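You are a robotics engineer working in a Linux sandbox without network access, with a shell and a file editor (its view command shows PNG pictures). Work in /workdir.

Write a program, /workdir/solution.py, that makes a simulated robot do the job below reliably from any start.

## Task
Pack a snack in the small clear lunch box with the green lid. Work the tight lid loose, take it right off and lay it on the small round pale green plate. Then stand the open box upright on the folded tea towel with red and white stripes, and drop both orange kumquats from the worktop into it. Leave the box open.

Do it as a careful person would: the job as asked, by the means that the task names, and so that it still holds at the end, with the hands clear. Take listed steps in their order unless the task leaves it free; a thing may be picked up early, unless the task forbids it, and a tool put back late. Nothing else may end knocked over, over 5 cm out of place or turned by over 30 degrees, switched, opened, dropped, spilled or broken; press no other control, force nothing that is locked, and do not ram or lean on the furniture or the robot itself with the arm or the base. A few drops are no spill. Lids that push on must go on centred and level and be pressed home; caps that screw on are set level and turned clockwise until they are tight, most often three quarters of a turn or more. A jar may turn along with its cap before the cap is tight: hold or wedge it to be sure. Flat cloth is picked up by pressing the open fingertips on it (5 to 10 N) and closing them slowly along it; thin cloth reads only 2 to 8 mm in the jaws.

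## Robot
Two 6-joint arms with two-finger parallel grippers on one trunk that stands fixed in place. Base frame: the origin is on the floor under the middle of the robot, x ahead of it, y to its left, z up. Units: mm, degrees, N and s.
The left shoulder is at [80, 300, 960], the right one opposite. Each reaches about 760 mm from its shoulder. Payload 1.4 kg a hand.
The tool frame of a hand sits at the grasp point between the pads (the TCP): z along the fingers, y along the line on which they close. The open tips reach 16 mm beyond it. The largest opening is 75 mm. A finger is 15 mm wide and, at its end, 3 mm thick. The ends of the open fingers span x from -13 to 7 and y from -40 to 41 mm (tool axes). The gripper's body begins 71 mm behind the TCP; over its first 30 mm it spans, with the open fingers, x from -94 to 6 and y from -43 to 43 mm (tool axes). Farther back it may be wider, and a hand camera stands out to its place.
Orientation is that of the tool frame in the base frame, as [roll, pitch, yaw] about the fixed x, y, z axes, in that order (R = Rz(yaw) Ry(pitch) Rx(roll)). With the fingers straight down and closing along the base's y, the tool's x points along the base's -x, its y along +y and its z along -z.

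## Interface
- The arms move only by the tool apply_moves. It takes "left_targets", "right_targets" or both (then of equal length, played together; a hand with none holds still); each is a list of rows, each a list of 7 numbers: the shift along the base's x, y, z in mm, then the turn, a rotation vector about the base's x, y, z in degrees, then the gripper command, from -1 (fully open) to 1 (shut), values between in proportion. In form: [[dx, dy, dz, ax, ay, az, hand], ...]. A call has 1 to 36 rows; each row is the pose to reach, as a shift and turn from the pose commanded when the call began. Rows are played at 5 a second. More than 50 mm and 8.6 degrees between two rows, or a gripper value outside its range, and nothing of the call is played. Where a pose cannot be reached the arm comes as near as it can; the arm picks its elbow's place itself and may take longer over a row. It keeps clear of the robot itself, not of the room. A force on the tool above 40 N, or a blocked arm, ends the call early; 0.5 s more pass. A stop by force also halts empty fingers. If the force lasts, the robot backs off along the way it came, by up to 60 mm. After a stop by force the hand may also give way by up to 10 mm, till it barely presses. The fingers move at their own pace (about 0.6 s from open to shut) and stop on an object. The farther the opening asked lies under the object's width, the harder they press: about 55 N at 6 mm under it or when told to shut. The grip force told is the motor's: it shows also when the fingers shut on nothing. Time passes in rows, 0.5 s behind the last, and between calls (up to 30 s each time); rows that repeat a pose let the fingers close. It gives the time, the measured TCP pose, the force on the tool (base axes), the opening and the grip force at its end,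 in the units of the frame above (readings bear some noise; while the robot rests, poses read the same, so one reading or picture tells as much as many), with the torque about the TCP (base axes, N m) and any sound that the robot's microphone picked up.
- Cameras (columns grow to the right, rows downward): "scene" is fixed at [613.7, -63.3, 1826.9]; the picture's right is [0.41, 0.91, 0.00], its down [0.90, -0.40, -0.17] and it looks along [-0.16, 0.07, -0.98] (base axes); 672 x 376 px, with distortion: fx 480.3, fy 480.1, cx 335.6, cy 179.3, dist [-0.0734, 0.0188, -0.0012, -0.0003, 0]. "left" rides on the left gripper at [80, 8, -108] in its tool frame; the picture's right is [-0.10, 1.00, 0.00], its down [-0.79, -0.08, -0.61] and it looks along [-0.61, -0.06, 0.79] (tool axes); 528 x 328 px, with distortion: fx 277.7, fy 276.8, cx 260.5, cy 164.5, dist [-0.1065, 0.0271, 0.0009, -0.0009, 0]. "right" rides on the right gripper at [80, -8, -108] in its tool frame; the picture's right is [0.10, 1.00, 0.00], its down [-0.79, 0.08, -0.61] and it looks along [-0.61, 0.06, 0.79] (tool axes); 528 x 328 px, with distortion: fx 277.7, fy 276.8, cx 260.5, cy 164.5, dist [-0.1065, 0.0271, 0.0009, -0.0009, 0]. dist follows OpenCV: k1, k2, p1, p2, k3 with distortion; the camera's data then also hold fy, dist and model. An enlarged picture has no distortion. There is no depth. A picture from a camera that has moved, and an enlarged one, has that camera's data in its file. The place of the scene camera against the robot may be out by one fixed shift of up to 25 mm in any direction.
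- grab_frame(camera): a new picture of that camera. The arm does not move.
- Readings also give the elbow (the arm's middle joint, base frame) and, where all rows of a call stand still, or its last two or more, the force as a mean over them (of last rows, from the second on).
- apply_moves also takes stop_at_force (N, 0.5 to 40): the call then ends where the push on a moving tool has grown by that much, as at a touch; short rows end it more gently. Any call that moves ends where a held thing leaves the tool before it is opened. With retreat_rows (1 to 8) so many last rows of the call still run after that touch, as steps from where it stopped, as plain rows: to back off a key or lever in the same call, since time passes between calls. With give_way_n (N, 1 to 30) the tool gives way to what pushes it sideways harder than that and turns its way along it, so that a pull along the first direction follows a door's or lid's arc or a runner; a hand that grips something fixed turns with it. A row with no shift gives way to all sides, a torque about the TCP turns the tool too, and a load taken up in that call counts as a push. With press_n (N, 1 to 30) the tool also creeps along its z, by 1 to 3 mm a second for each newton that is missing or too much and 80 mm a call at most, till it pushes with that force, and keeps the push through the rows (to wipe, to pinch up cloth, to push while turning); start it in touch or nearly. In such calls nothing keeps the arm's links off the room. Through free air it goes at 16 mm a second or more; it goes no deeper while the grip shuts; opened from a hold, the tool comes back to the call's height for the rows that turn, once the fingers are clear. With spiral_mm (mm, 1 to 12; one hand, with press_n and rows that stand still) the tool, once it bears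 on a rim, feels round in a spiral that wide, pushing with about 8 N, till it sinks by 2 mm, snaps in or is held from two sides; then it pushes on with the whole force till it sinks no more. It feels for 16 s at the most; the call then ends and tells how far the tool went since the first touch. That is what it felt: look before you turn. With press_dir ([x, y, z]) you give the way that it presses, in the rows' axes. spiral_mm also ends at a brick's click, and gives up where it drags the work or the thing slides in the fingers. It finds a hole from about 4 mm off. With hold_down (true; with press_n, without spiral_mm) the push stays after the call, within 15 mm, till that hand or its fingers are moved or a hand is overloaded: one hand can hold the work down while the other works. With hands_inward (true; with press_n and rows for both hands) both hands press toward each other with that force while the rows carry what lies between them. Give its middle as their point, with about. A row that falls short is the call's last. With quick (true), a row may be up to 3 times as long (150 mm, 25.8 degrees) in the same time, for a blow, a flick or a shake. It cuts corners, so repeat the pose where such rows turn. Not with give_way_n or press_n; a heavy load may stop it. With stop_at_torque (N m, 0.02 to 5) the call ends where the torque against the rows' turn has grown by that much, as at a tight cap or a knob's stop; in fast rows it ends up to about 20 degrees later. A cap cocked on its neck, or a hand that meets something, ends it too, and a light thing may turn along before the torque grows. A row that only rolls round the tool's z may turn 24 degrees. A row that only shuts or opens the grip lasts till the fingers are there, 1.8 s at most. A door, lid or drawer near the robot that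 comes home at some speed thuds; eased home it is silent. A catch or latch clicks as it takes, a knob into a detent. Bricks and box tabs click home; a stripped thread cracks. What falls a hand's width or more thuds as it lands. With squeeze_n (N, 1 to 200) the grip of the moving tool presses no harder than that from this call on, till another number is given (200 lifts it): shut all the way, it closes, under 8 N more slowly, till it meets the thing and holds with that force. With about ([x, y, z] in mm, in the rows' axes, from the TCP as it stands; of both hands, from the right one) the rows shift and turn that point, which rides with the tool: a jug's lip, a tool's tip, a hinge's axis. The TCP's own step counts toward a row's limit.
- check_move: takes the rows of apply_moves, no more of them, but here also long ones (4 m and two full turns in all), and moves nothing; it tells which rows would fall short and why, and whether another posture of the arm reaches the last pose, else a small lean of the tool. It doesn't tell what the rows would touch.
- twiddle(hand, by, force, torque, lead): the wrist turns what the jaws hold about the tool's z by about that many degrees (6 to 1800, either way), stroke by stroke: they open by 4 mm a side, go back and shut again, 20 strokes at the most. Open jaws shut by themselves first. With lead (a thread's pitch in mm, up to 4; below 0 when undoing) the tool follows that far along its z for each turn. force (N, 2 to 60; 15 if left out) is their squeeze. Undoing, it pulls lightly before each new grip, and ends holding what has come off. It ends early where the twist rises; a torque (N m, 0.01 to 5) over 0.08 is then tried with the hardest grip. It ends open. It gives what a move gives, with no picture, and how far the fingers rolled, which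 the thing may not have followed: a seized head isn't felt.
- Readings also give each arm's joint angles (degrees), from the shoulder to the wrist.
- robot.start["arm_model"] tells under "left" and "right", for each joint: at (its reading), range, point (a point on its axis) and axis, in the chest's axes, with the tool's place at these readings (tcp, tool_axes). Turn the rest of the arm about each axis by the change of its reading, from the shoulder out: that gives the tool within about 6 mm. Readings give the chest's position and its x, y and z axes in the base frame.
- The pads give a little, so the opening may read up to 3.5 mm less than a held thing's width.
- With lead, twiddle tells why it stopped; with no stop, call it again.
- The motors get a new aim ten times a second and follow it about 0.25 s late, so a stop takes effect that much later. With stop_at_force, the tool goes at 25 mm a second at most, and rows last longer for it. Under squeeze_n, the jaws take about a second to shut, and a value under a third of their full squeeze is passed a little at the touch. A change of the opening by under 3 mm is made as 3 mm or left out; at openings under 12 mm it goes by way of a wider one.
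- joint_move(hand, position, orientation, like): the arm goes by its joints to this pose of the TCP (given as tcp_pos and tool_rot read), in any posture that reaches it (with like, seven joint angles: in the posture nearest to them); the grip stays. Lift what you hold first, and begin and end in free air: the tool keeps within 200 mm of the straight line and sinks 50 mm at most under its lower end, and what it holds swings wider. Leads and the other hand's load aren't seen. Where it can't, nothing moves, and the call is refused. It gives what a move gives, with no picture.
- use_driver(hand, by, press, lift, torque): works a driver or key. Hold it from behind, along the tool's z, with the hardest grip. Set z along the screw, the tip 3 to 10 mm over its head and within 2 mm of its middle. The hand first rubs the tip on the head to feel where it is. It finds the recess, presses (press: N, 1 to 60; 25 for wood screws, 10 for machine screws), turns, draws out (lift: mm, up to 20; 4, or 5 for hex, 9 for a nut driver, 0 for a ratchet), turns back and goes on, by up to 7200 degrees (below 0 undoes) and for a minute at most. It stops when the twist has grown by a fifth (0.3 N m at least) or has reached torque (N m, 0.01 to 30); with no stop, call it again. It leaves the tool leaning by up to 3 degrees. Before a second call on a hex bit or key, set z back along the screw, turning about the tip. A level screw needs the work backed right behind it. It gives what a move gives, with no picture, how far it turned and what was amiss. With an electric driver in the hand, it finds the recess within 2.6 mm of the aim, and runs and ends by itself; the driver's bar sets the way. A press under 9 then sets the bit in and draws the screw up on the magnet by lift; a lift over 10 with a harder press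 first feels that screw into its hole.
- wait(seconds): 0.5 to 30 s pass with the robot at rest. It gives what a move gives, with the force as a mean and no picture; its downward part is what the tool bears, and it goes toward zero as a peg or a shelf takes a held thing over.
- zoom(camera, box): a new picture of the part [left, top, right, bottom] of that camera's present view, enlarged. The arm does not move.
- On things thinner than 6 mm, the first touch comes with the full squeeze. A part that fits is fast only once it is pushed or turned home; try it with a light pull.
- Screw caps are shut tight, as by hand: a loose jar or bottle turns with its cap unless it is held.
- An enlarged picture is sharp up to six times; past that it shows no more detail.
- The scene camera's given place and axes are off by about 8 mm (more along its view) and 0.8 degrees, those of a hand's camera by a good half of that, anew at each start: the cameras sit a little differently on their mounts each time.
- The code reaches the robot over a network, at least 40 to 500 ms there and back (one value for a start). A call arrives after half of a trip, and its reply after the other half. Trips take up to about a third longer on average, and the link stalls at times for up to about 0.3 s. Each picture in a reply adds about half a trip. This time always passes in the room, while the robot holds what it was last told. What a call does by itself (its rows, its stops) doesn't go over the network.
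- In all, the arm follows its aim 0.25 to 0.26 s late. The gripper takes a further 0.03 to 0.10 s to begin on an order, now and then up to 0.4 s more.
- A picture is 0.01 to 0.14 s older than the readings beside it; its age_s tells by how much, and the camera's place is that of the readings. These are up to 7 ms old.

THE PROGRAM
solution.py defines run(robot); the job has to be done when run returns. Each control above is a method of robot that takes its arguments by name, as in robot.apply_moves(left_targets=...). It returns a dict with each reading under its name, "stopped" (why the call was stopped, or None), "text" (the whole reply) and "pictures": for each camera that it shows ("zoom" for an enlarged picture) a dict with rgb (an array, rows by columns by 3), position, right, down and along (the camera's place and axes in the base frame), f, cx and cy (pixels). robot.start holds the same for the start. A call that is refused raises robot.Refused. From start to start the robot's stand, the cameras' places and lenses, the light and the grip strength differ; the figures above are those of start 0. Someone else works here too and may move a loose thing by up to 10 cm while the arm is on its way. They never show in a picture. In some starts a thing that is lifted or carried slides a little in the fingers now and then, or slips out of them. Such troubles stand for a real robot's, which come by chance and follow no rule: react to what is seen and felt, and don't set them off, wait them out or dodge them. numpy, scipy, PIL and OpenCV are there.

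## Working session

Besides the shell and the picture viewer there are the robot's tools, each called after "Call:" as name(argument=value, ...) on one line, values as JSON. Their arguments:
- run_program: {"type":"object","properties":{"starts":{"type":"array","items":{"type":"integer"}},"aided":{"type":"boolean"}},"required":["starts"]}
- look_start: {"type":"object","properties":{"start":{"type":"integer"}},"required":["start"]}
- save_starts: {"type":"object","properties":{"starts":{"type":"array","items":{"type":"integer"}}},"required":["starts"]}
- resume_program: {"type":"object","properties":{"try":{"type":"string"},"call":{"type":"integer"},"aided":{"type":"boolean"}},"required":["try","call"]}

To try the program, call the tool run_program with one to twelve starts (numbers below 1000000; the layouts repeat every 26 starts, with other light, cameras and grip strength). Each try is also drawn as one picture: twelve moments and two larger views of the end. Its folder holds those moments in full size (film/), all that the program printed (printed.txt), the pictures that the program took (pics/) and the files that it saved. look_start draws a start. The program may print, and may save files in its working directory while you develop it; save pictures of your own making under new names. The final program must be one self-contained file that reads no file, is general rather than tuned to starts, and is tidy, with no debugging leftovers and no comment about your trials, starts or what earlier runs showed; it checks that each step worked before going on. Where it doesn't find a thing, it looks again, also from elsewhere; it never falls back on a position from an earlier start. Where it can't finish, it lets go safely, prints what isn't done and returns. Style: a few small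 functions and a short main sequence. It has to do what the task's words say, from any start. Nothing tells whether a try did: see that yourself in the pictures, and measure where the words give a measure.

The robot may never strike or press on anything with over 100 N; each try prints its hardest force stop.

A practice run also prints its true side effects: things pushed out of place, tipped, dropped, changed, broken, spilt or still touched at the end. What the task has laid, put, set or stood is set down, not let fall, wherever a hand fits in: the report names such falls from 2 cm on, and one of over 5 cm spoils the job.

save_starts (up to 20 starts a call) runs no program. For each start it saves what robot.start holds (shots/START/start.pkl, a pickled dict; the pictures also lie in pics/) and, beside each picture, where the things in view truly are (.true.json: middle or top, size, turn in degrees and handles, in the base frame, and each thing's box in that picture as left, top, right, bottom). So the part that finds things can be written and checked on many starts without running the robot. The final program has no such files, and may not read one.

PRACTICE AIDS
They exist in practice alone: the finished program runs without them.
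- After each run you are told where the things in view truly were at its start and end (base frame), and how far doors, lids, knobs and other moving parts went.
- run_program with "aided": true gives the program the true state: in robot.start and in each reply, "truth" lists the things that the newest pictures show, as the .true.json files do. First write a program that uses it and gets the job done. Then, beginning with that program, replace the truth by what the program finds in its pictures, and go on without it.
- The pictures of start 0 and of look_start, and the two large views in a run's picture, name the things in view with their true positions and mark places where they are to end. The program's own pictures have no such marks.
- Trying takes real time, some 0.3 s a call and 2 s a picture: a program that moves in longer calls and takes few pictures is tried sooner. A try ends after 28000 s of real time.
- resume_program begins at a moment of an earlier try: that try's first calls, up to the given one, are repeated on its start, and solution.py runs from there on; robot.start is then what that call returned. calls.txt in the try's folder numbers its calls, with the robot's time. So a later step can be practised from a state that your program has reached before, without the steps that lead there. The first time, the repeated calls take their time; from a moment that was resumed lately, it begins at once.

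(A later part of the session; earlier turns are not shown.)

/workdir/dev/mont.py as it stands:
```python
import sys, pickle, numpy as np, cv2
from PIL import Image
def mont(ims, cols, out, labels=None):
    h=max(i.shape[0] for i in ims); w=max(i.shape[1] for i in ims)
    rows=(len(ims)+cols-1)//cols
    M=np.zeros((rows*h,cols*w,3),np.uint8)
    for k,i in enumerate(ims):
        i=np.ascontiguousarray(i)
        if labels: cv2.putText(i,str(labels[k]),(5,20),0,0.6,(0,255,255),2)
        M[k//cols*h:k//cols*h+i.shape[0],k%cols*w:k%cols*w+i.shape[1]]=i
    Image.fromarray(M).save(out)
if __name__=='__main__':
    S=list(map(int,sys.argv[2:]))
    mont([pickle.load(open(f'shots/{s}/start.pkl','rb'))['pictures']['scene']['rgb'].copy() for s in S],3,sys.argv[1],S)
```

View /workdir/dev/m2.png

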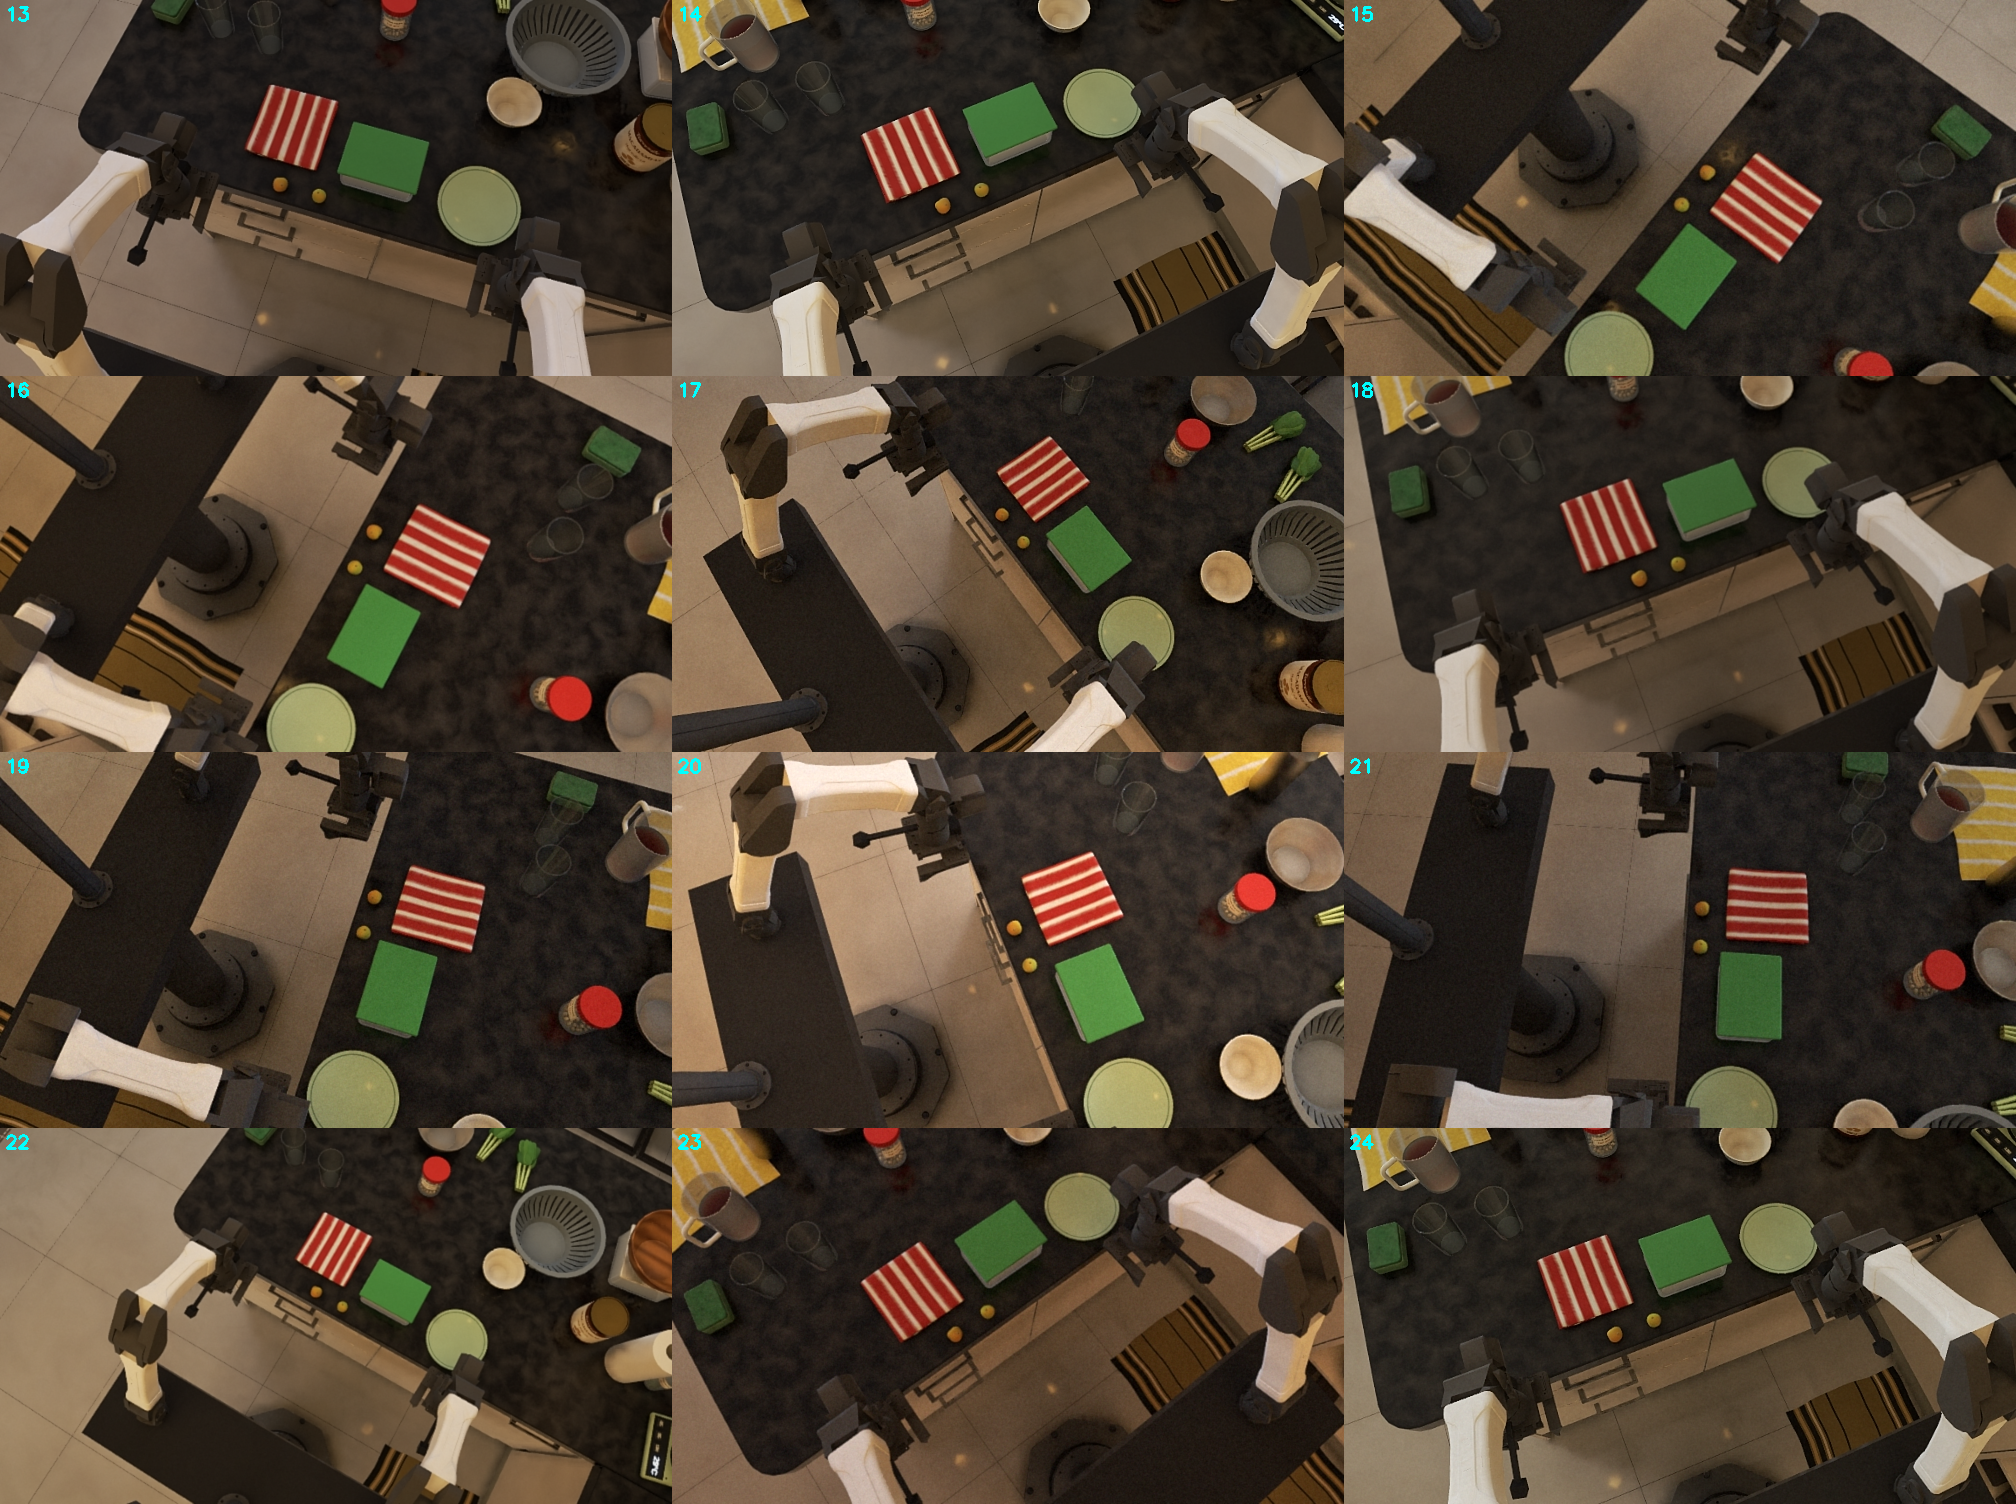

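```bash
cd /workdir; cat > dev/kin.py <<'E'
import pickle, numpy as np
from scipy.spatial.transform import Rotation as Rot
from scipy.optimize import least_squares
AM=pickle.load(open('/workdir/shots/0/start.pkl','rb'))['arm_model']
CH=np.array([0,0,960.])
def fk(hand,q,pts=False):
    m=AM[hand]; R=np.eye(3); t=np.zeros(3); P=[]
    for i in range(7):
        a=np.array(m['axis'][i]); p=np.array(m['point'][i])
        P.append(R@p+t+CH)
        if not a.any(): continue
        Ri=Rot.from_rotvec(a/np.linalg.norm(a)*np.radians(q[i]-m['at'][i])).as_matrix()
        t=t+R@(p-Ri@p); R=R@Ri
    T=R@np.array(m['tcp'])+t+CH; A=R@np.array(m['tool_axes']).T
    return (T,A,P) if pts else (T,A)
def ik(hand,p,A,q0=None):
    m=AM[hand]; idx=[0,1,3,4,5,6]
    lo=np.array([m['range'][i][0] for i in idx]); hi=np.array([m['range'][i][1] for i in idx])
    q=np.array(m['at'] if q0 is None else q0,float)
    def res(x):
        q[idx]=x; T,B=fk(hand,q)
        return np.r_[T-p, 200*Rot.from_matrix(B@A.T).as_rotvec()]
    r=least_squares(res,np.clip(q[idx],lo+.1,hi-.1),bounds=(lo,hi))
    q[idx]=r.x
    return q.copy(), np.linalg.norm(r.fun[:3]), np.degrees(np.linalg.norm(r.fun[3:])/200)
def frame(z,y):
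    z=np.array(z,float); z/=np.linalg.norm(z); y=np.array(y,float); y-=z*(y@z); y/=np.linalg.norm(y)
    return np.c_[np.cross(y,z),y,z]
E
cat > dev/lib.py <<'E'
import numpy as np, cv2
from scipy.spatial.transform import Rotation as Rot
def frame(z,y):
    z=np.array(z,float); z/=np.linalg.norm(z); y=np.array(y,float); y-=z*(y@z); y/=np.linalg.norm(y)
    return np.c_[np.cross(y,z),y,z]
class Arm:
    def __init__(s,robot,name):
        s.robot=robot; s.name=name; s.read(robot.start); s.p=s.mp.copy(); s.R=s.mR.copy(); s.g=-1
    def read(s,r):
        n=s.name; s.r=r
        s.mp=np.array(r[n+'_tcp_pos']); s.mR=Rot.from_euler('xyz',r[n+'_tool_rot'],degrees=True).as_matrix()
        s.F=np.array(r[n+'_wrist_force']); s.w=r[n+'_width']
    def go(s,p=None,R=None,g=None,step=35,astep=7,hold=0,tag='',**kw):
        p=s.p if p is None else np.array(p,float); R=s.R if R is None else R; g=s.g if g is None else g
        d=p-s.p; rv=np.degrees(Rot.from_matrix(R@s.R.T).as_rotvec())
        n=int(max(1,np.ceil(np.linalg.norm(d)/step),np.ceil(np.linalg.norm(rv)/astep)))
        rows=[[*(d*k/n),*(rv*k/n),g] for k in range(1,n+1)]
        rows+= [rows[-1]]*hold
        r=s.robot.apply_moves(**{s.name+'_targets':[[float(x) for x in row] for row in rows]},**kw)
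        s.p=p; s.R=R; s.g=g; s.read(r)
        print(tag,s.name,'cmd',np.round(p,1),'err',np.round(s.mp-p,1),'aerr',np.round(np.degrees(Rot.from_matrix(s.mR@R.T).as_rotvec()),1),'F',s.F,'w',s.w,'stop',r['stopped'],'pics',list(r['pictures']))
        return r
def thing(r,name):
    return [t for t in r['truth'] if t['name']==name]
E
cat > dev/e1.py <<'E'
def run(robot):
    print(robot.start['truth'])
    L=Arm(robot,'left'); Rr=Arm(robot,'right')
    D=frame([0,0,-1],[0,1,0])
    robot.zoom(camera='scene',box=[240,220,380,350])
    r=Rr.go([400,-300,1050],D); print(r['text'])
    L.go([400,300,1050],D)
    # look from the front, low
    Rr.go([470,-130,950],frame([0.45,0,-0.9],[0,1,0]))
    robot.grab_frame(camera='right')
    Rr.go([490,-130,880],frame([0.75,0,-0.66],[0,1,0]))
    r=robot.grab_frame(camera='right'); print(r['text'])
    Rr.go([490,-130,1000],frame([0.45,0,-0.9],[0,1,0]))
    Rr.go([610,-280,960],frame([0,0.6,-0.8],[-1,0,0]))
    robot.grab_frame(camera='right')
    Rr.go([500,-300,1050],D)
    L.go([610,10,960],frame([0,-0.6,-0.8],[1,0,0]))
    robot.grab_frame(camera='left')
E
cat dev/lib.py dev/e1.py > solution.py
python3 - <<'E'
import sys; sys.path.insert(0,'dev')
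from kin import *
for h,p,A in [('right',[470,-130,950],frame([0.45,0,-0.9],[0,1,0])),('right',[490,-130,880],frame([0.75,0,-0.66],[0,1,0])),('right',[610,-280,960],frame([0,0.6,-0.8],[-1,0,0])),('left',[610,10,960],frame([0,-0.6,-0.8],[1,0,0]))]:
    q,e,a=ik(h,np.array(p),A); print(np.round(q),round(e,1),round(a,1), A.round(2).T)
E
```

```text
[ 24.  24.   0.  83.  48. 101.  22.] 0.0 0.0 [[-0.89  0.   -0.45]
 [ 0.    1.    0.  ]
 [ 0.45  0.   -0.89]]
[ 27.  20.   0. 116.  -1. 110.  19.] 0.0 0.0 [[-0.66  0.   -0.75]
 [ 0.    1.    0.  ]
 [ 0.75  0.   -0.66]]
[ -4.  61.   0.  21.  88.  53. -89.] 25.4 10.3 [[-0.  -0.8 -0.6]
 [-1.   0.   0. ]
 [ 0.   0.6 -0.8]]
[ 22.  67.   0.  14.  69.  57. -57.] 31.6 11.7 [[ 0.   0.8 -0.6]
 [ 1.   0.   0. ]
 [ 0.  -0.6 -0.8]]
```

```bash
cd /workdir; cat >> dev/lib.py <<'E'
def aim(az,tilt,roll=0):
    """tool z leans by tilt from straight down toward azimuth az; roll about z"""
    R=Rot.from_euler('z',az,degrees=True).as_matrix()@Rot.from_euler('y',-tilt,degrees=True).as_matrix()@np.diag([-1.,1,-1])
    return R@Rot.from_euler('z',roll,degrees=True).as_matrix()
E
cat > dev/e1.py <<'E'
def run(robot):
    print(robot.start['truth'])
    L=Arm(robot,'left'); Rr=Arm(robot,'right')
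    robot.zoom(camera='scene',box=[240,220,380,350])
    r=Rr.go([400,-300,1000],aim(0,10)); print(r['text'])
    L.go([400,300,1000],aim(0,10))
    Rr.go([500,-130,950],aim(0,30))
    robot.grab_frame(camera='right')
    Rr.go([520,-130,900],aim(0,40))
    r=robot.grab_frame(camera='right'); print(r['text'])
    Rr.go([490,-130,1000],aim(0,30))
    Rr.go([560,-270,950],aim(45,40))
    robot.grab_frame(camera='right')
    Rr.go([400,-300,1000],aim(0,10))
    L.go([560,0,960],aim(-60,40))
    robot.grab_frame(camera='left')
    L.go([560,-40,930],aim(-60,50))
    robot.grab_frame(camera='left')
    robot.grab_frame(camera='scene')
E
cat dev/lib.py dev/e1.py > solution.py
python3 - <<'E'
import sys; sys.path.insert(0,'dev')
from kin import *
from lib import aim
for h,p,A in [('right',[400,-300,1000],aim(0,10)),('right',[500,-130,950],aim(0,30)),('right',[520,-130,900],aim(0,40)),('right',[560,-270,950],aim(45,40)),('left',[560,0,960],aim(-60,40)),('left',[560,-40,930],aim(-60,50))]:
    q,e,a=ik(h,np.array(p),A); print(np.round(q),round(e,1),round(a,1), 'cam',(p+A@[80,0,-108]).round())
E
```

```text
[ 0. 16.  0. 81. 73. 90.  0.] 0.0 0.0 cam [ 302. -300. 1092.]
[ 23.  28.   0.  79.  46. 101.  20.] 0.0 0.0 cam [ 377. -130. 1004.]
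[ 24.  27.   0.  96.  20. 105.  19.] 0.0 0.0 cam [ 389. -130.  931.]
[ -3.  32.   0.  75.  44.  62. -40.] 0.0 0.0 cam [ 468. -362.  981.]
[ 27.  54.   0.  36.  55.  70. -26.] 0.0 0.0 cam [495. 113. 991.]
[ 29.  47.   0.  61.  26.  67. -21.] 0.0 0.0 cam [493.  76. 938.]
```

Call:
run_program(starts=[0], aided=true)

```text
start 0: the program ran to its end; ended at 20 s after 16 calls; force stops 0; side effects: none; picture: runs/003_start0/film.png
truly, at the start (base frame, mm): food box middle [620.0, -130.0, 903.0], turned -90.0 degrees; folded tea towel middle [660.0, 70.0, 878.0], turned -90.0 degrees; kumquat middle [530.0, -30.0, 883.0], turned -90.0 degrees; kumquat middle [529.0, 50.0, 883.0], turned -90.0 degrees; small plate middle [600.0, -330.0, 880.0], turned -90.0 degrees; food box lid middle [620.0, -130.0, 938.0], turned -90.0 degrees; peninsula top drawer middle [737.0, 118.0, 708.0], slid to 0.0 (shut 0.0, open 450.0); tumbler middle [845.0, 300.0, 925.0], turned -90.0 degrees
truly, at the end (base frame, mm): food box middle [620.0, -130.0, 903.0], turned -90.0 degrees; folded tea towel middle [660.0, 70.0, 878.0], turned -90.0 degrees; kumquat middle [530.0, -30.0, 883.0], turned -90.0 degrees; kumquat middle [529.0, 50.0, 883.0], turned -90.0 degrees; food box lid middle [620.0, -130.0, 938.0], turned -90.0 degrees; small plate middle [600.0, -330.0, 880.0], turned -90.0 degrees; peninsula top drawer middle [737.0, 118.0, 708.0], slid to 0.0 (shut 0.0, open 450.0); tumbler middle [835.0, 180.0, 925.0], turned -90.0 degrees; lotus seeds jar middle [960.0, -70.0, 918.0], turned -90.0 degrees; lotus seeds jar lid middle [960.0, -70.0, 963.0], turned -90.0 degrees; rice bowl middle [822.0, -350.0, 897.0], turned -90.0 degrees; tumbler middle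 [845.0, 300.0, 925.0], turned -90.0 degrees
truly, parts that move: peninsula top drawer slides from 0 (shut) to 450 (open) mm: 0 at the start, 0 to 0 on the way, 0 at the end
83.0], 'size': [27.0, 27.0, 26.0], 'yaw': -90.0, 'tilt': 0, 'foot_top_z': [870.0, 896.0]}, {'name': 'small plate', 'centre': [600.0, -330.0, 880.0], 'size': [160.0, 160.0, 20.0], 'yaw': -90.0, 'tilt': 0, 'foot_top_z': [870.0, 890.0]}, {'name': 'food box lid', 'centre': [620.0, -130.0, 938.0], 'size': [150.0, 110.0, 4.0], 'yaw': -90.0, 'tilt': 0, 'foot_top_z': [936.0, 940.0]}, {'name': 'peninsula top drawer', 'centre': [737.0, 118.0, 708.0], 'handles': [[498.0, 118.0, 743.0]], 'moves': 'slides', 'axis': [-1.0, 0.0, 0.0], 'now': 0.0, 'shut_open': [0.0, 450.0]}, {'name': 'tumbler', 'centre': [845.0, 300.0, 925.0], 'size': [68.0, 65.0, 110.0], 'yaw': -90.0, 'tilt': 0, 'foot_top_z': [870.0, 980.0]}]
 right cmd [ 400. -300. 1000.] err [ 0.4 -0.5 -4.8] aerr [-0.   0.9  0.1] F [-4.8 -1.4 -4. ] w 74.9 stop None pics []
time: 2.0
left_tcp_pos: [397.0, 297.3, 885.1]
left_tool_rot: [-179.6, 0.0, 179.4]
left_wrist_force: [-1.4, -0.1, 0.5]
left_wrist_torque: [-0.04, -0.01, 0.01]
left_width: 74.9
left_grasp_force: 0.1
left_joint angles: [0.3, 26.7, 0.0, 93.2, 60.0, 89.6, -0.3]
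left_elbow: [199.0, 299.1, 1196.0]
right_tcp_pos: [400.4, -300.5, 995.2]
right_tool_rot: [180.0, 9.1, -179.9]
right_wrist_force: [-4.8, -1.4, -4.0]
right_wrist_torque: [0.03, -0.08, -0.01]
right_width: 74.9
right_grasp_force: 0.0
right_joint angles: [-0.1, 16.5, 0.0, 81.3, 73.1, 89.9, -0.2]
right_elbow: [155.2, -300.0, 1213.0]
right joints allow a turn about the tool's z of: [120.0, -120.0]
chest position: [0.0, 0.0, 960.0]
chest axes: [[1.0, 0.0, 0.0], [0.0, 1.0, 0.0], [0.0, 0.0, 1.0]]
 left cmd [ 400.  300. 1000.] err [-0.7 -1.6 -5.1] aerr [-0.2  0.7 -0.1] F [-2.7 -0.9 -3. ] w 74.9 stop None pics []
 right cmd [ 500. -130.  950.] err [-3.4 -1.   3. ] aerr [0.3 0.4 0.4] F [0.2 0.  0.9] w 74.9 stop None pics []
 right cmd [ 520. -130.  900.] err [ 0.9 -0.6 -1.3] aerr [ 0.3  0.3 -0.3] F [6.9 1.7 0.2] w 74.9 stop None pics []
taken
 right cmd [ 490. -130. 1000.] err [ 1.3 -2.8  0.2] aerr [-0.3 -0.3  0. ] F [-7.6 -5.8 -4.6] w 74.9 stop None pics []
 right cmd [ 560. -270.  950.] err [-0.4 -1.   2.9] aerr [-0.2 -0.6 -0.3] F [-8.7  1.1 -2.1] w 74.9 stop None pics []
 right cmd [ 400. -300. 1000.] err [ 1.6  0.  -4.3] aerr [0.3 0.5 0.5] F [ 0.6 -0.9 -2.1] w 74.9 stop None pics []
 left cmd [560.   0. 960.] err [0.3 3.1 4.2] aerr [-0.1 -0.2  0.9] F [-12.1   6.6  -3.3] w 74.9 stop None pics []
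 left cmd [560. -40. 930.] err [  2.1   4.1 -12.1] aerr [1.1 0.7 0.4] F [12.4 -6.5  0.7] w 74.9 stop None pics []
```

```bash
cd /workdir; ls -R runs/003_start0; cat runs/003_start0/calls.txt
```

```text
runs/003_start0:
calls.txt
film
film.png
pics
printed.txt
solution.py

runs/003_start0/film:
00_0s.png
01_0s.png
02_6s.png
03_6s.png
04_12s.png
05_12s.png
06_17s.png
07_17s.png
08_20s.png
09_20s.png
10_20s.png
11_20s.png

runs/003_start0/pics:
000_left.json
000_left.png
000_right.json
000_right.png
000_scene.json
000_scene.png
001_zoom.json
001_zoom.png
006_right.json
006_right.png
008_right.json
008_right.png
012_right.json
012_right.png
016_left.json
016_left.png
018_left.json
018_left.png
019_scene.json
019_scene.png
1 0.2 s zoom
2 2.0 s apply_moves
3 3.6 s apply_moves
4 5.8 s apply_moves
5 6.1 s grab_frame
6 7.4 s apply_moves
7 7.7 s grab_frame
8 9.3 s apply_moves
9 11.6 s apply_moves
10 11.9 s grab_frame
11 14.4 s apply_moves
12 17.3 s apply_moves
13 17.6 s grab_frame
14 18.9 s apply_moves
15 19.2 s grab_frame
16 19.6 s grab_frame
```

View /workdir/runs/003_start0/film.png

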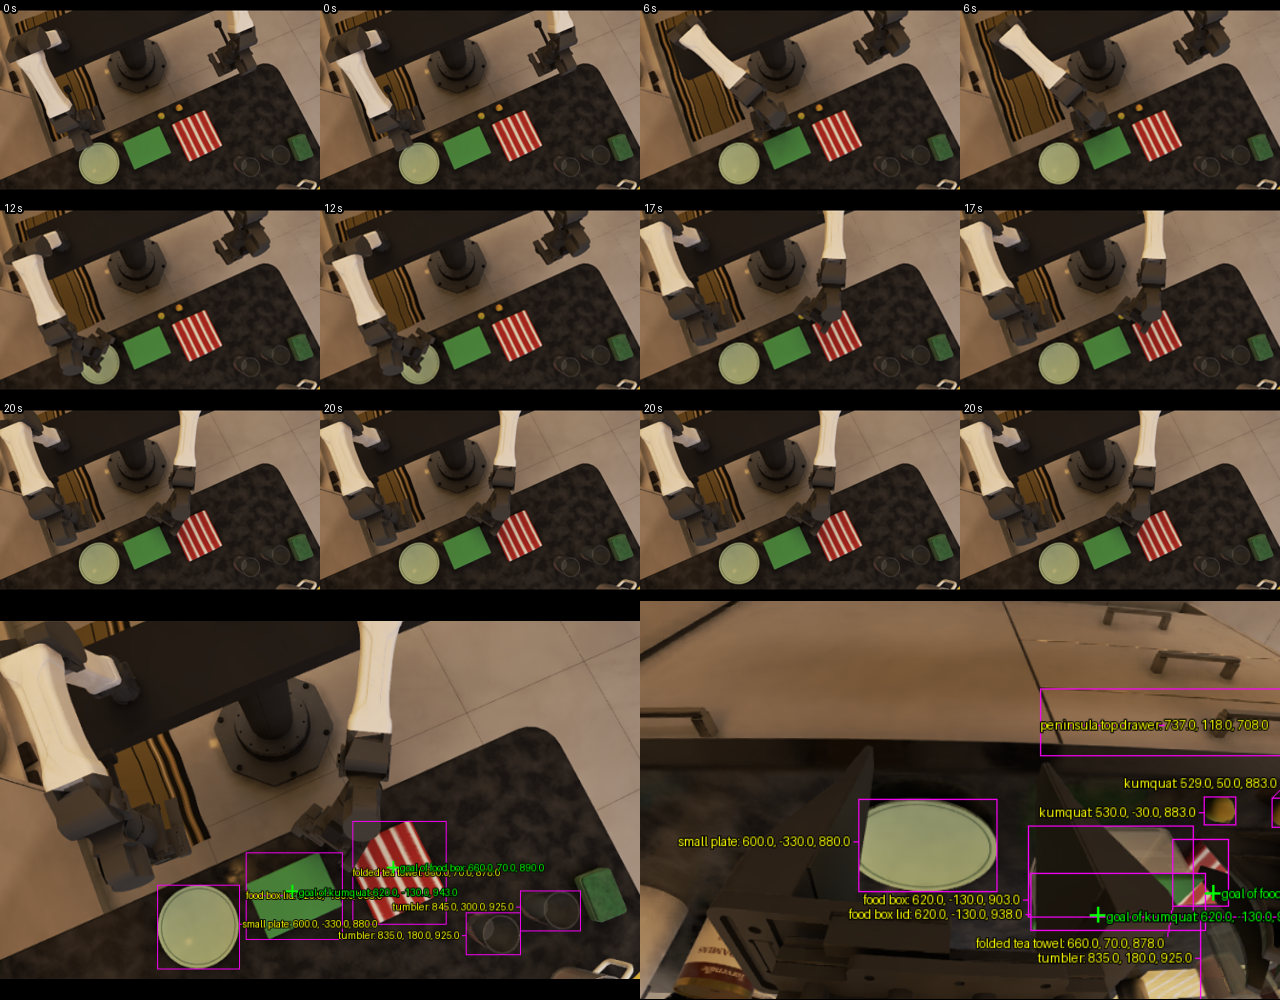

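```bash
cd /workdir; cat > dev/pics.py <<'E'
import sys,glob,numpy as np,cv2
from PIL import Image
sys.path.insert(0,'/workdir/dev')
from mont import mont
import argparse
ap=argparse.ArgumentParser(); ap.add_argument('files',nargs='+'); ap.add_argument('-c',type=int,default=3); ap.add_argument('-s',type=float,default=1); ap.add_argument('-g',type=float,default=0.7); ap.add_argument('-o',default='/workdir/dev/v.png'); ap.add_argument('--flip',action='store_true')
a=ap.parse_args()
ims=[]
for f in a.files:
    i=np.array(Image.open(f).convert('RGB'))
    i=(255*(i/255.)**a.g).astype(np.uint8)
    if a.flip and ('left' in f or 'right' in f): i=i[::-1,::-1]
    if a.s!=1: i=cv2.resize(i,None,fx=a.s,fy=a.s,interpolation=cv2.INTER_CUBIC if a.s>1 else cv2.INTER_AREA)
    ims.append(i.copy())
mont(ims,a.c,a.o,[f.split('/')[-1][:-4] if len({g.split('/')[1] for g in a.files})==1 else f.split('/')[1][:14]+' '+f.split('/')[-1][:-4] for f in a.files])
E
cd /workdir; P=runs/003_start0/pics; python3 dev/pics.py -c 2 -s 1.7 --flip $P/001_zoom.png $P/006_right.png $P/008_right.png $P/012_right.png $P/016_left.png $P/018_left.png
```

```text
(no output)
```

View /workdir/dev/v.png

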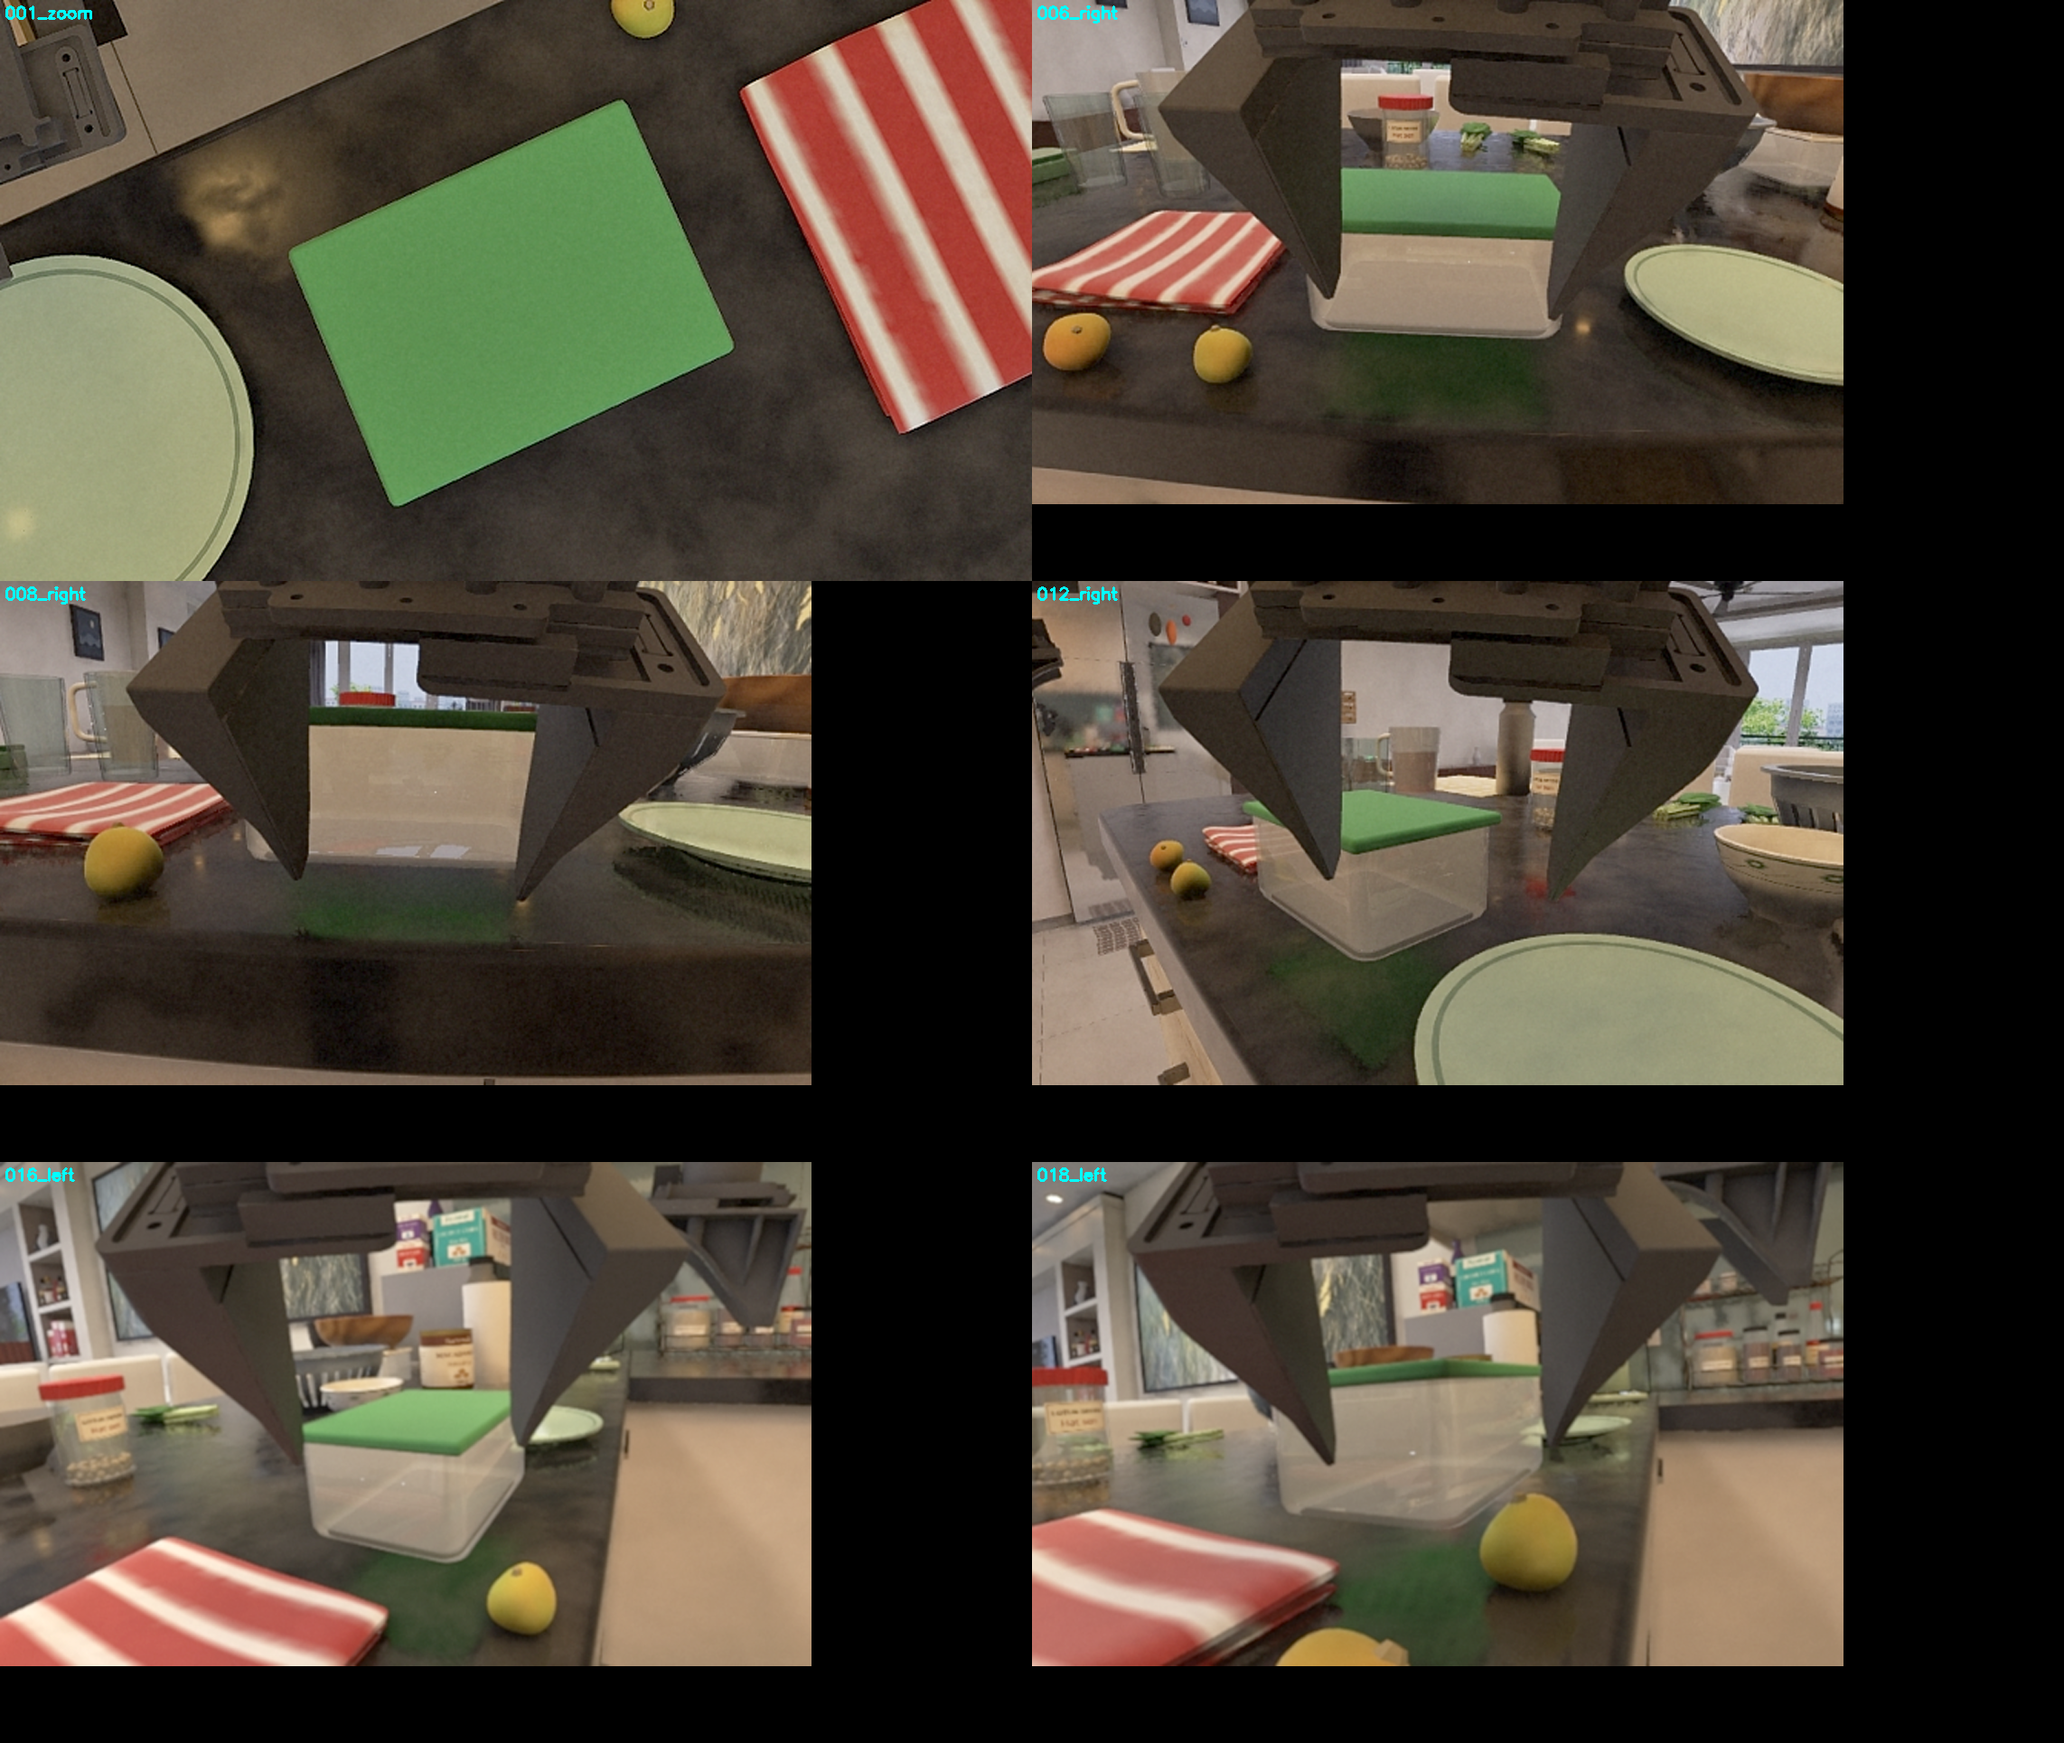

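```bash
cd /workdir; cat >> dev/lib.py <<'E'
def project(pic,P):
    d=np.atleast_2d(P)-pic['position']; c=np.c_[d@pic['right'],d@pic['down'],d@pic['along']]
    K=np.array([[pic['f'],0,pic['cx']],[0,pic.get('fy',pic['f']),pic['cy']],[0,0,1]])
    return cv2.projectPoints(c,np.zeros(3),np.zeros(3),K,np.array(pic.get('dist',np.zeros(5)),float))[0][:,0]
def zoom_at(robot,P,half=56,cam='scene'):
    u,v=project(robot.start['pictures']['scene'],P)[0]
    return robot.zoom(camera=cam,box=[int(u-half),int(v-half*.75),int(u+half),int(v+half*.75)])
def show(robot,tag='',cam='scene'):
    r=robot.grab_frame(camera=cam)
    print(tag,[(t['name'],t['centre'],t['yaw'],t['tilt']) for t in r.get('truth',[]) if 'box' in t['name']])
    return r
E
cat > dev/e2.py <<'E'
def run(robot):
    L=Arm(robot,'left'); Rr=Arm(robot,'right')
    Rr.go([400,-300,1000],aim(0,10))
    Rr.go([600,-150,1100],aim(20,90))
    zoom_at(robot,Rr.mp+Rr.mR@[0,0,-60],80)
    Rr.go(R=aim(20,90,90))
    zoom_at(robot,Rr.mp+Rr.mR@[0,0,-60],80)
    Rr.go(g=1,hold=4)
    robot.grab_frame(camera='right')
    Rr.go(R=aim(20,90,0))
    zoom_at(robot,Rr.mp+Rr.mR@[0,0,-60],80)
    R=aim(45,50); u=np.array([1,1,0])/2**.5
    c=np.array([568,-202,912])
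    Rr.go(c-30*u+[0,0,60],R,g=-1)
    Rr.go(c-30*u,R)
    show(robot,'before','right')
    Rr.go(c+17*u,R,step=8)
    show(robot,'in','right')
    Rr.go(g=1,hold=8,squeeze_n=20)
    show(robot,'shut','right')
    Rr.go(Rr.p+[0,0,30],step=8)
    show(robot,'up','right')
    zoom_at(robot,[600,-150,900],80)
E
cat dev/lib.py dev/e2.py > solution.py
```

```text
(no output)
```

Call:
run_program(starts=[0], aided=true)

```text
start 0: the program ran to its end; ended at 32 s after 19 calls; force stops 0; side effects: none; picture: runs/004_start0/film.png
truly, at the start (base frame, mm): food box middle [620.0, -130.0, 903.0], turned -90.0 degrees; folded tea towel middle [660.0, 70.0, 878.0], turned -90.0 degrees; kumquat middle [530.0, -30.0, 883.0], turned -90.0 degrees; kumquat middle [529.0, 50.0, 883.0], turned -90.0 degrees; small plate middle [600.0, -330.0, 880.0], turned -90.0 degrees; food box lid middle [620.0, -130.0, 938.0], turned -90.0 degrees; peninsula top drawer middle [737.0, 118.0, 708.0], slid to 0.0 (shut 0.0, open 450.0); tumbler middle [845.0, 300.0, 925.0], turned -90.0 degrees
truly, at the end (base frame, mm): food box middle [643.0, -110.0, 903.0], turned -90.0 degrees; folded tea towel middle [660.0, 70.0, 878.0], turned -90.0 degrees; kumquat middle [530.0, -30.0, 883.0], turned -90.0 degrees; kumquat middle [529.0, 50.0, 883.0], turned -90.0 degrees; food box lid middle [643.0, -110.0, 938.0], turned -90.0 degrees; small plate middle [600.0, -330.0, 880.0], turned -90.0 degrees; rice bowl middle [822.0, -350.0, 897.0], turned -90.0 degrees; lotus seeds jar middle [960.0, -70.0, 918.0], turned -90.0 degrees; lotus seeds jar lid middle [960.0, -70.0, 963.0], turned -90.0 degrees; peninsula top drawer middle [737.0, 118.0, 708.0], slid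 to 0.0 (shut 0.0, open 450.0); tumbler middle [845.0, 300.0, 925.0], turned -90.0 degrees
truly, parts that move: peninsula top drawer slides from 0 (shut) to 450 (open) mm: 0 at the start, 0 to 0 on the way, 0 at the end
 right cmd [ 400. -300. 1000.] err [ 0.4 -1.  -4.9] aerr [ 0.3  0.9 -0.1] F [-4.  -1.  -3.8] w 74.9 stop None pics []
 right cmd [ 600. -150. 1100.] err [-0.1 -2.9  6.9] aerr [ 0.3 -0.4 -0.4] F [ 3.  -0.1  2.2] w 74.9 stop None pics []
 right cmd [ 600. -150. 1100.] err [-0.4  1.   7.1] aerr [-0.  -0.5  0. ] F [1.1 1.2 2.2] w 74.9 stop None pics []
 right cmd [ 600. -150. 1100.] err [0.1 1.2 6.5] aerr [-0.  -0.5  0. ] F [0.4 0.  1.5] w 0.0 stop None pics []
 right cmd [ 600. -150. 1100.] err [ 2.  -0.1 -8.6] aerr [0.  0.8 0.3] F [ 4.9  0.2 -1.5] w 0.0 stop None pics []
 right cmd [ 546.8 -223.2  972. ] err [-0.4  0.   1.5] aerr [-0.4 -0.4 -0.4] F [-2.5  1.5 -1.4] w 74.9 stop None pics []
 right cmd [ 546.8 -223.2  912. ] err [0.8 0.  6.3] aerr [-0.2 -0.5 -0.3] F [ 1.3 -1.2  2.4] w 74.9 stop None pics []
before [('food box', [620.0, -130.0, 903.0], -90.0, 0), ('food box lid', [620.0, -130.0, 938.0], -90.0, 0)]
 right cmd [ 580. -190.  912.] err [-0.7 -0.9  4.4] aerr [ 0.2 -0.8  0.1] F [-5.7 -1.4 -0.4] w 74.9 stop None pics []
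in [('food box', [620.0, -130.0, 903.0], -90.0, 0), ('food box lid', [620.0, -130.0, 938.0], -90.0, 0)]
 right cmd [ 580. -190.  912.] err [ 0.4 -1.   3.5] aerr [ 0.1 -0.5 -0.3] F [-1.6 -0.4  0. ] w 0.0 stop None pics []
shut [('food box', [643.0, -110.0, 903.0], -90.0, 0), ('food box lid', [643.0, -110.0, 938.0], -90.0, 0)]
 right cmd [ 580. -190.  942.] err [ -1.4  -0.6 -11.9] aerr [-0.1  1.1 -0.1] F [-3.9 -0.8 -3.2] w 0.0 stop None pics []
up [('food box', [643.0, -110.0, 903.0], -90.0, 0), ('food box lid', [643.0, -110.0, 938.0], -90.0, 0)]
```

```bash
cd /workdir; P=runs/004_start0/pics; ls $P/*.png | xargs -n1 basename | tr '\n' ' '; python3 dev/pics.py -c 3 -g 0.5 --flip $(ls $P/*.png | grep -v 000_)
```

```text
000_left.png 000_right.png 000_scene.png 003_zoom.png 006_zoom.png 008_right.png 011_zoom.png 014_right.png 017_right.png 020_right.png 022_right.png 023_zoom.png 
```

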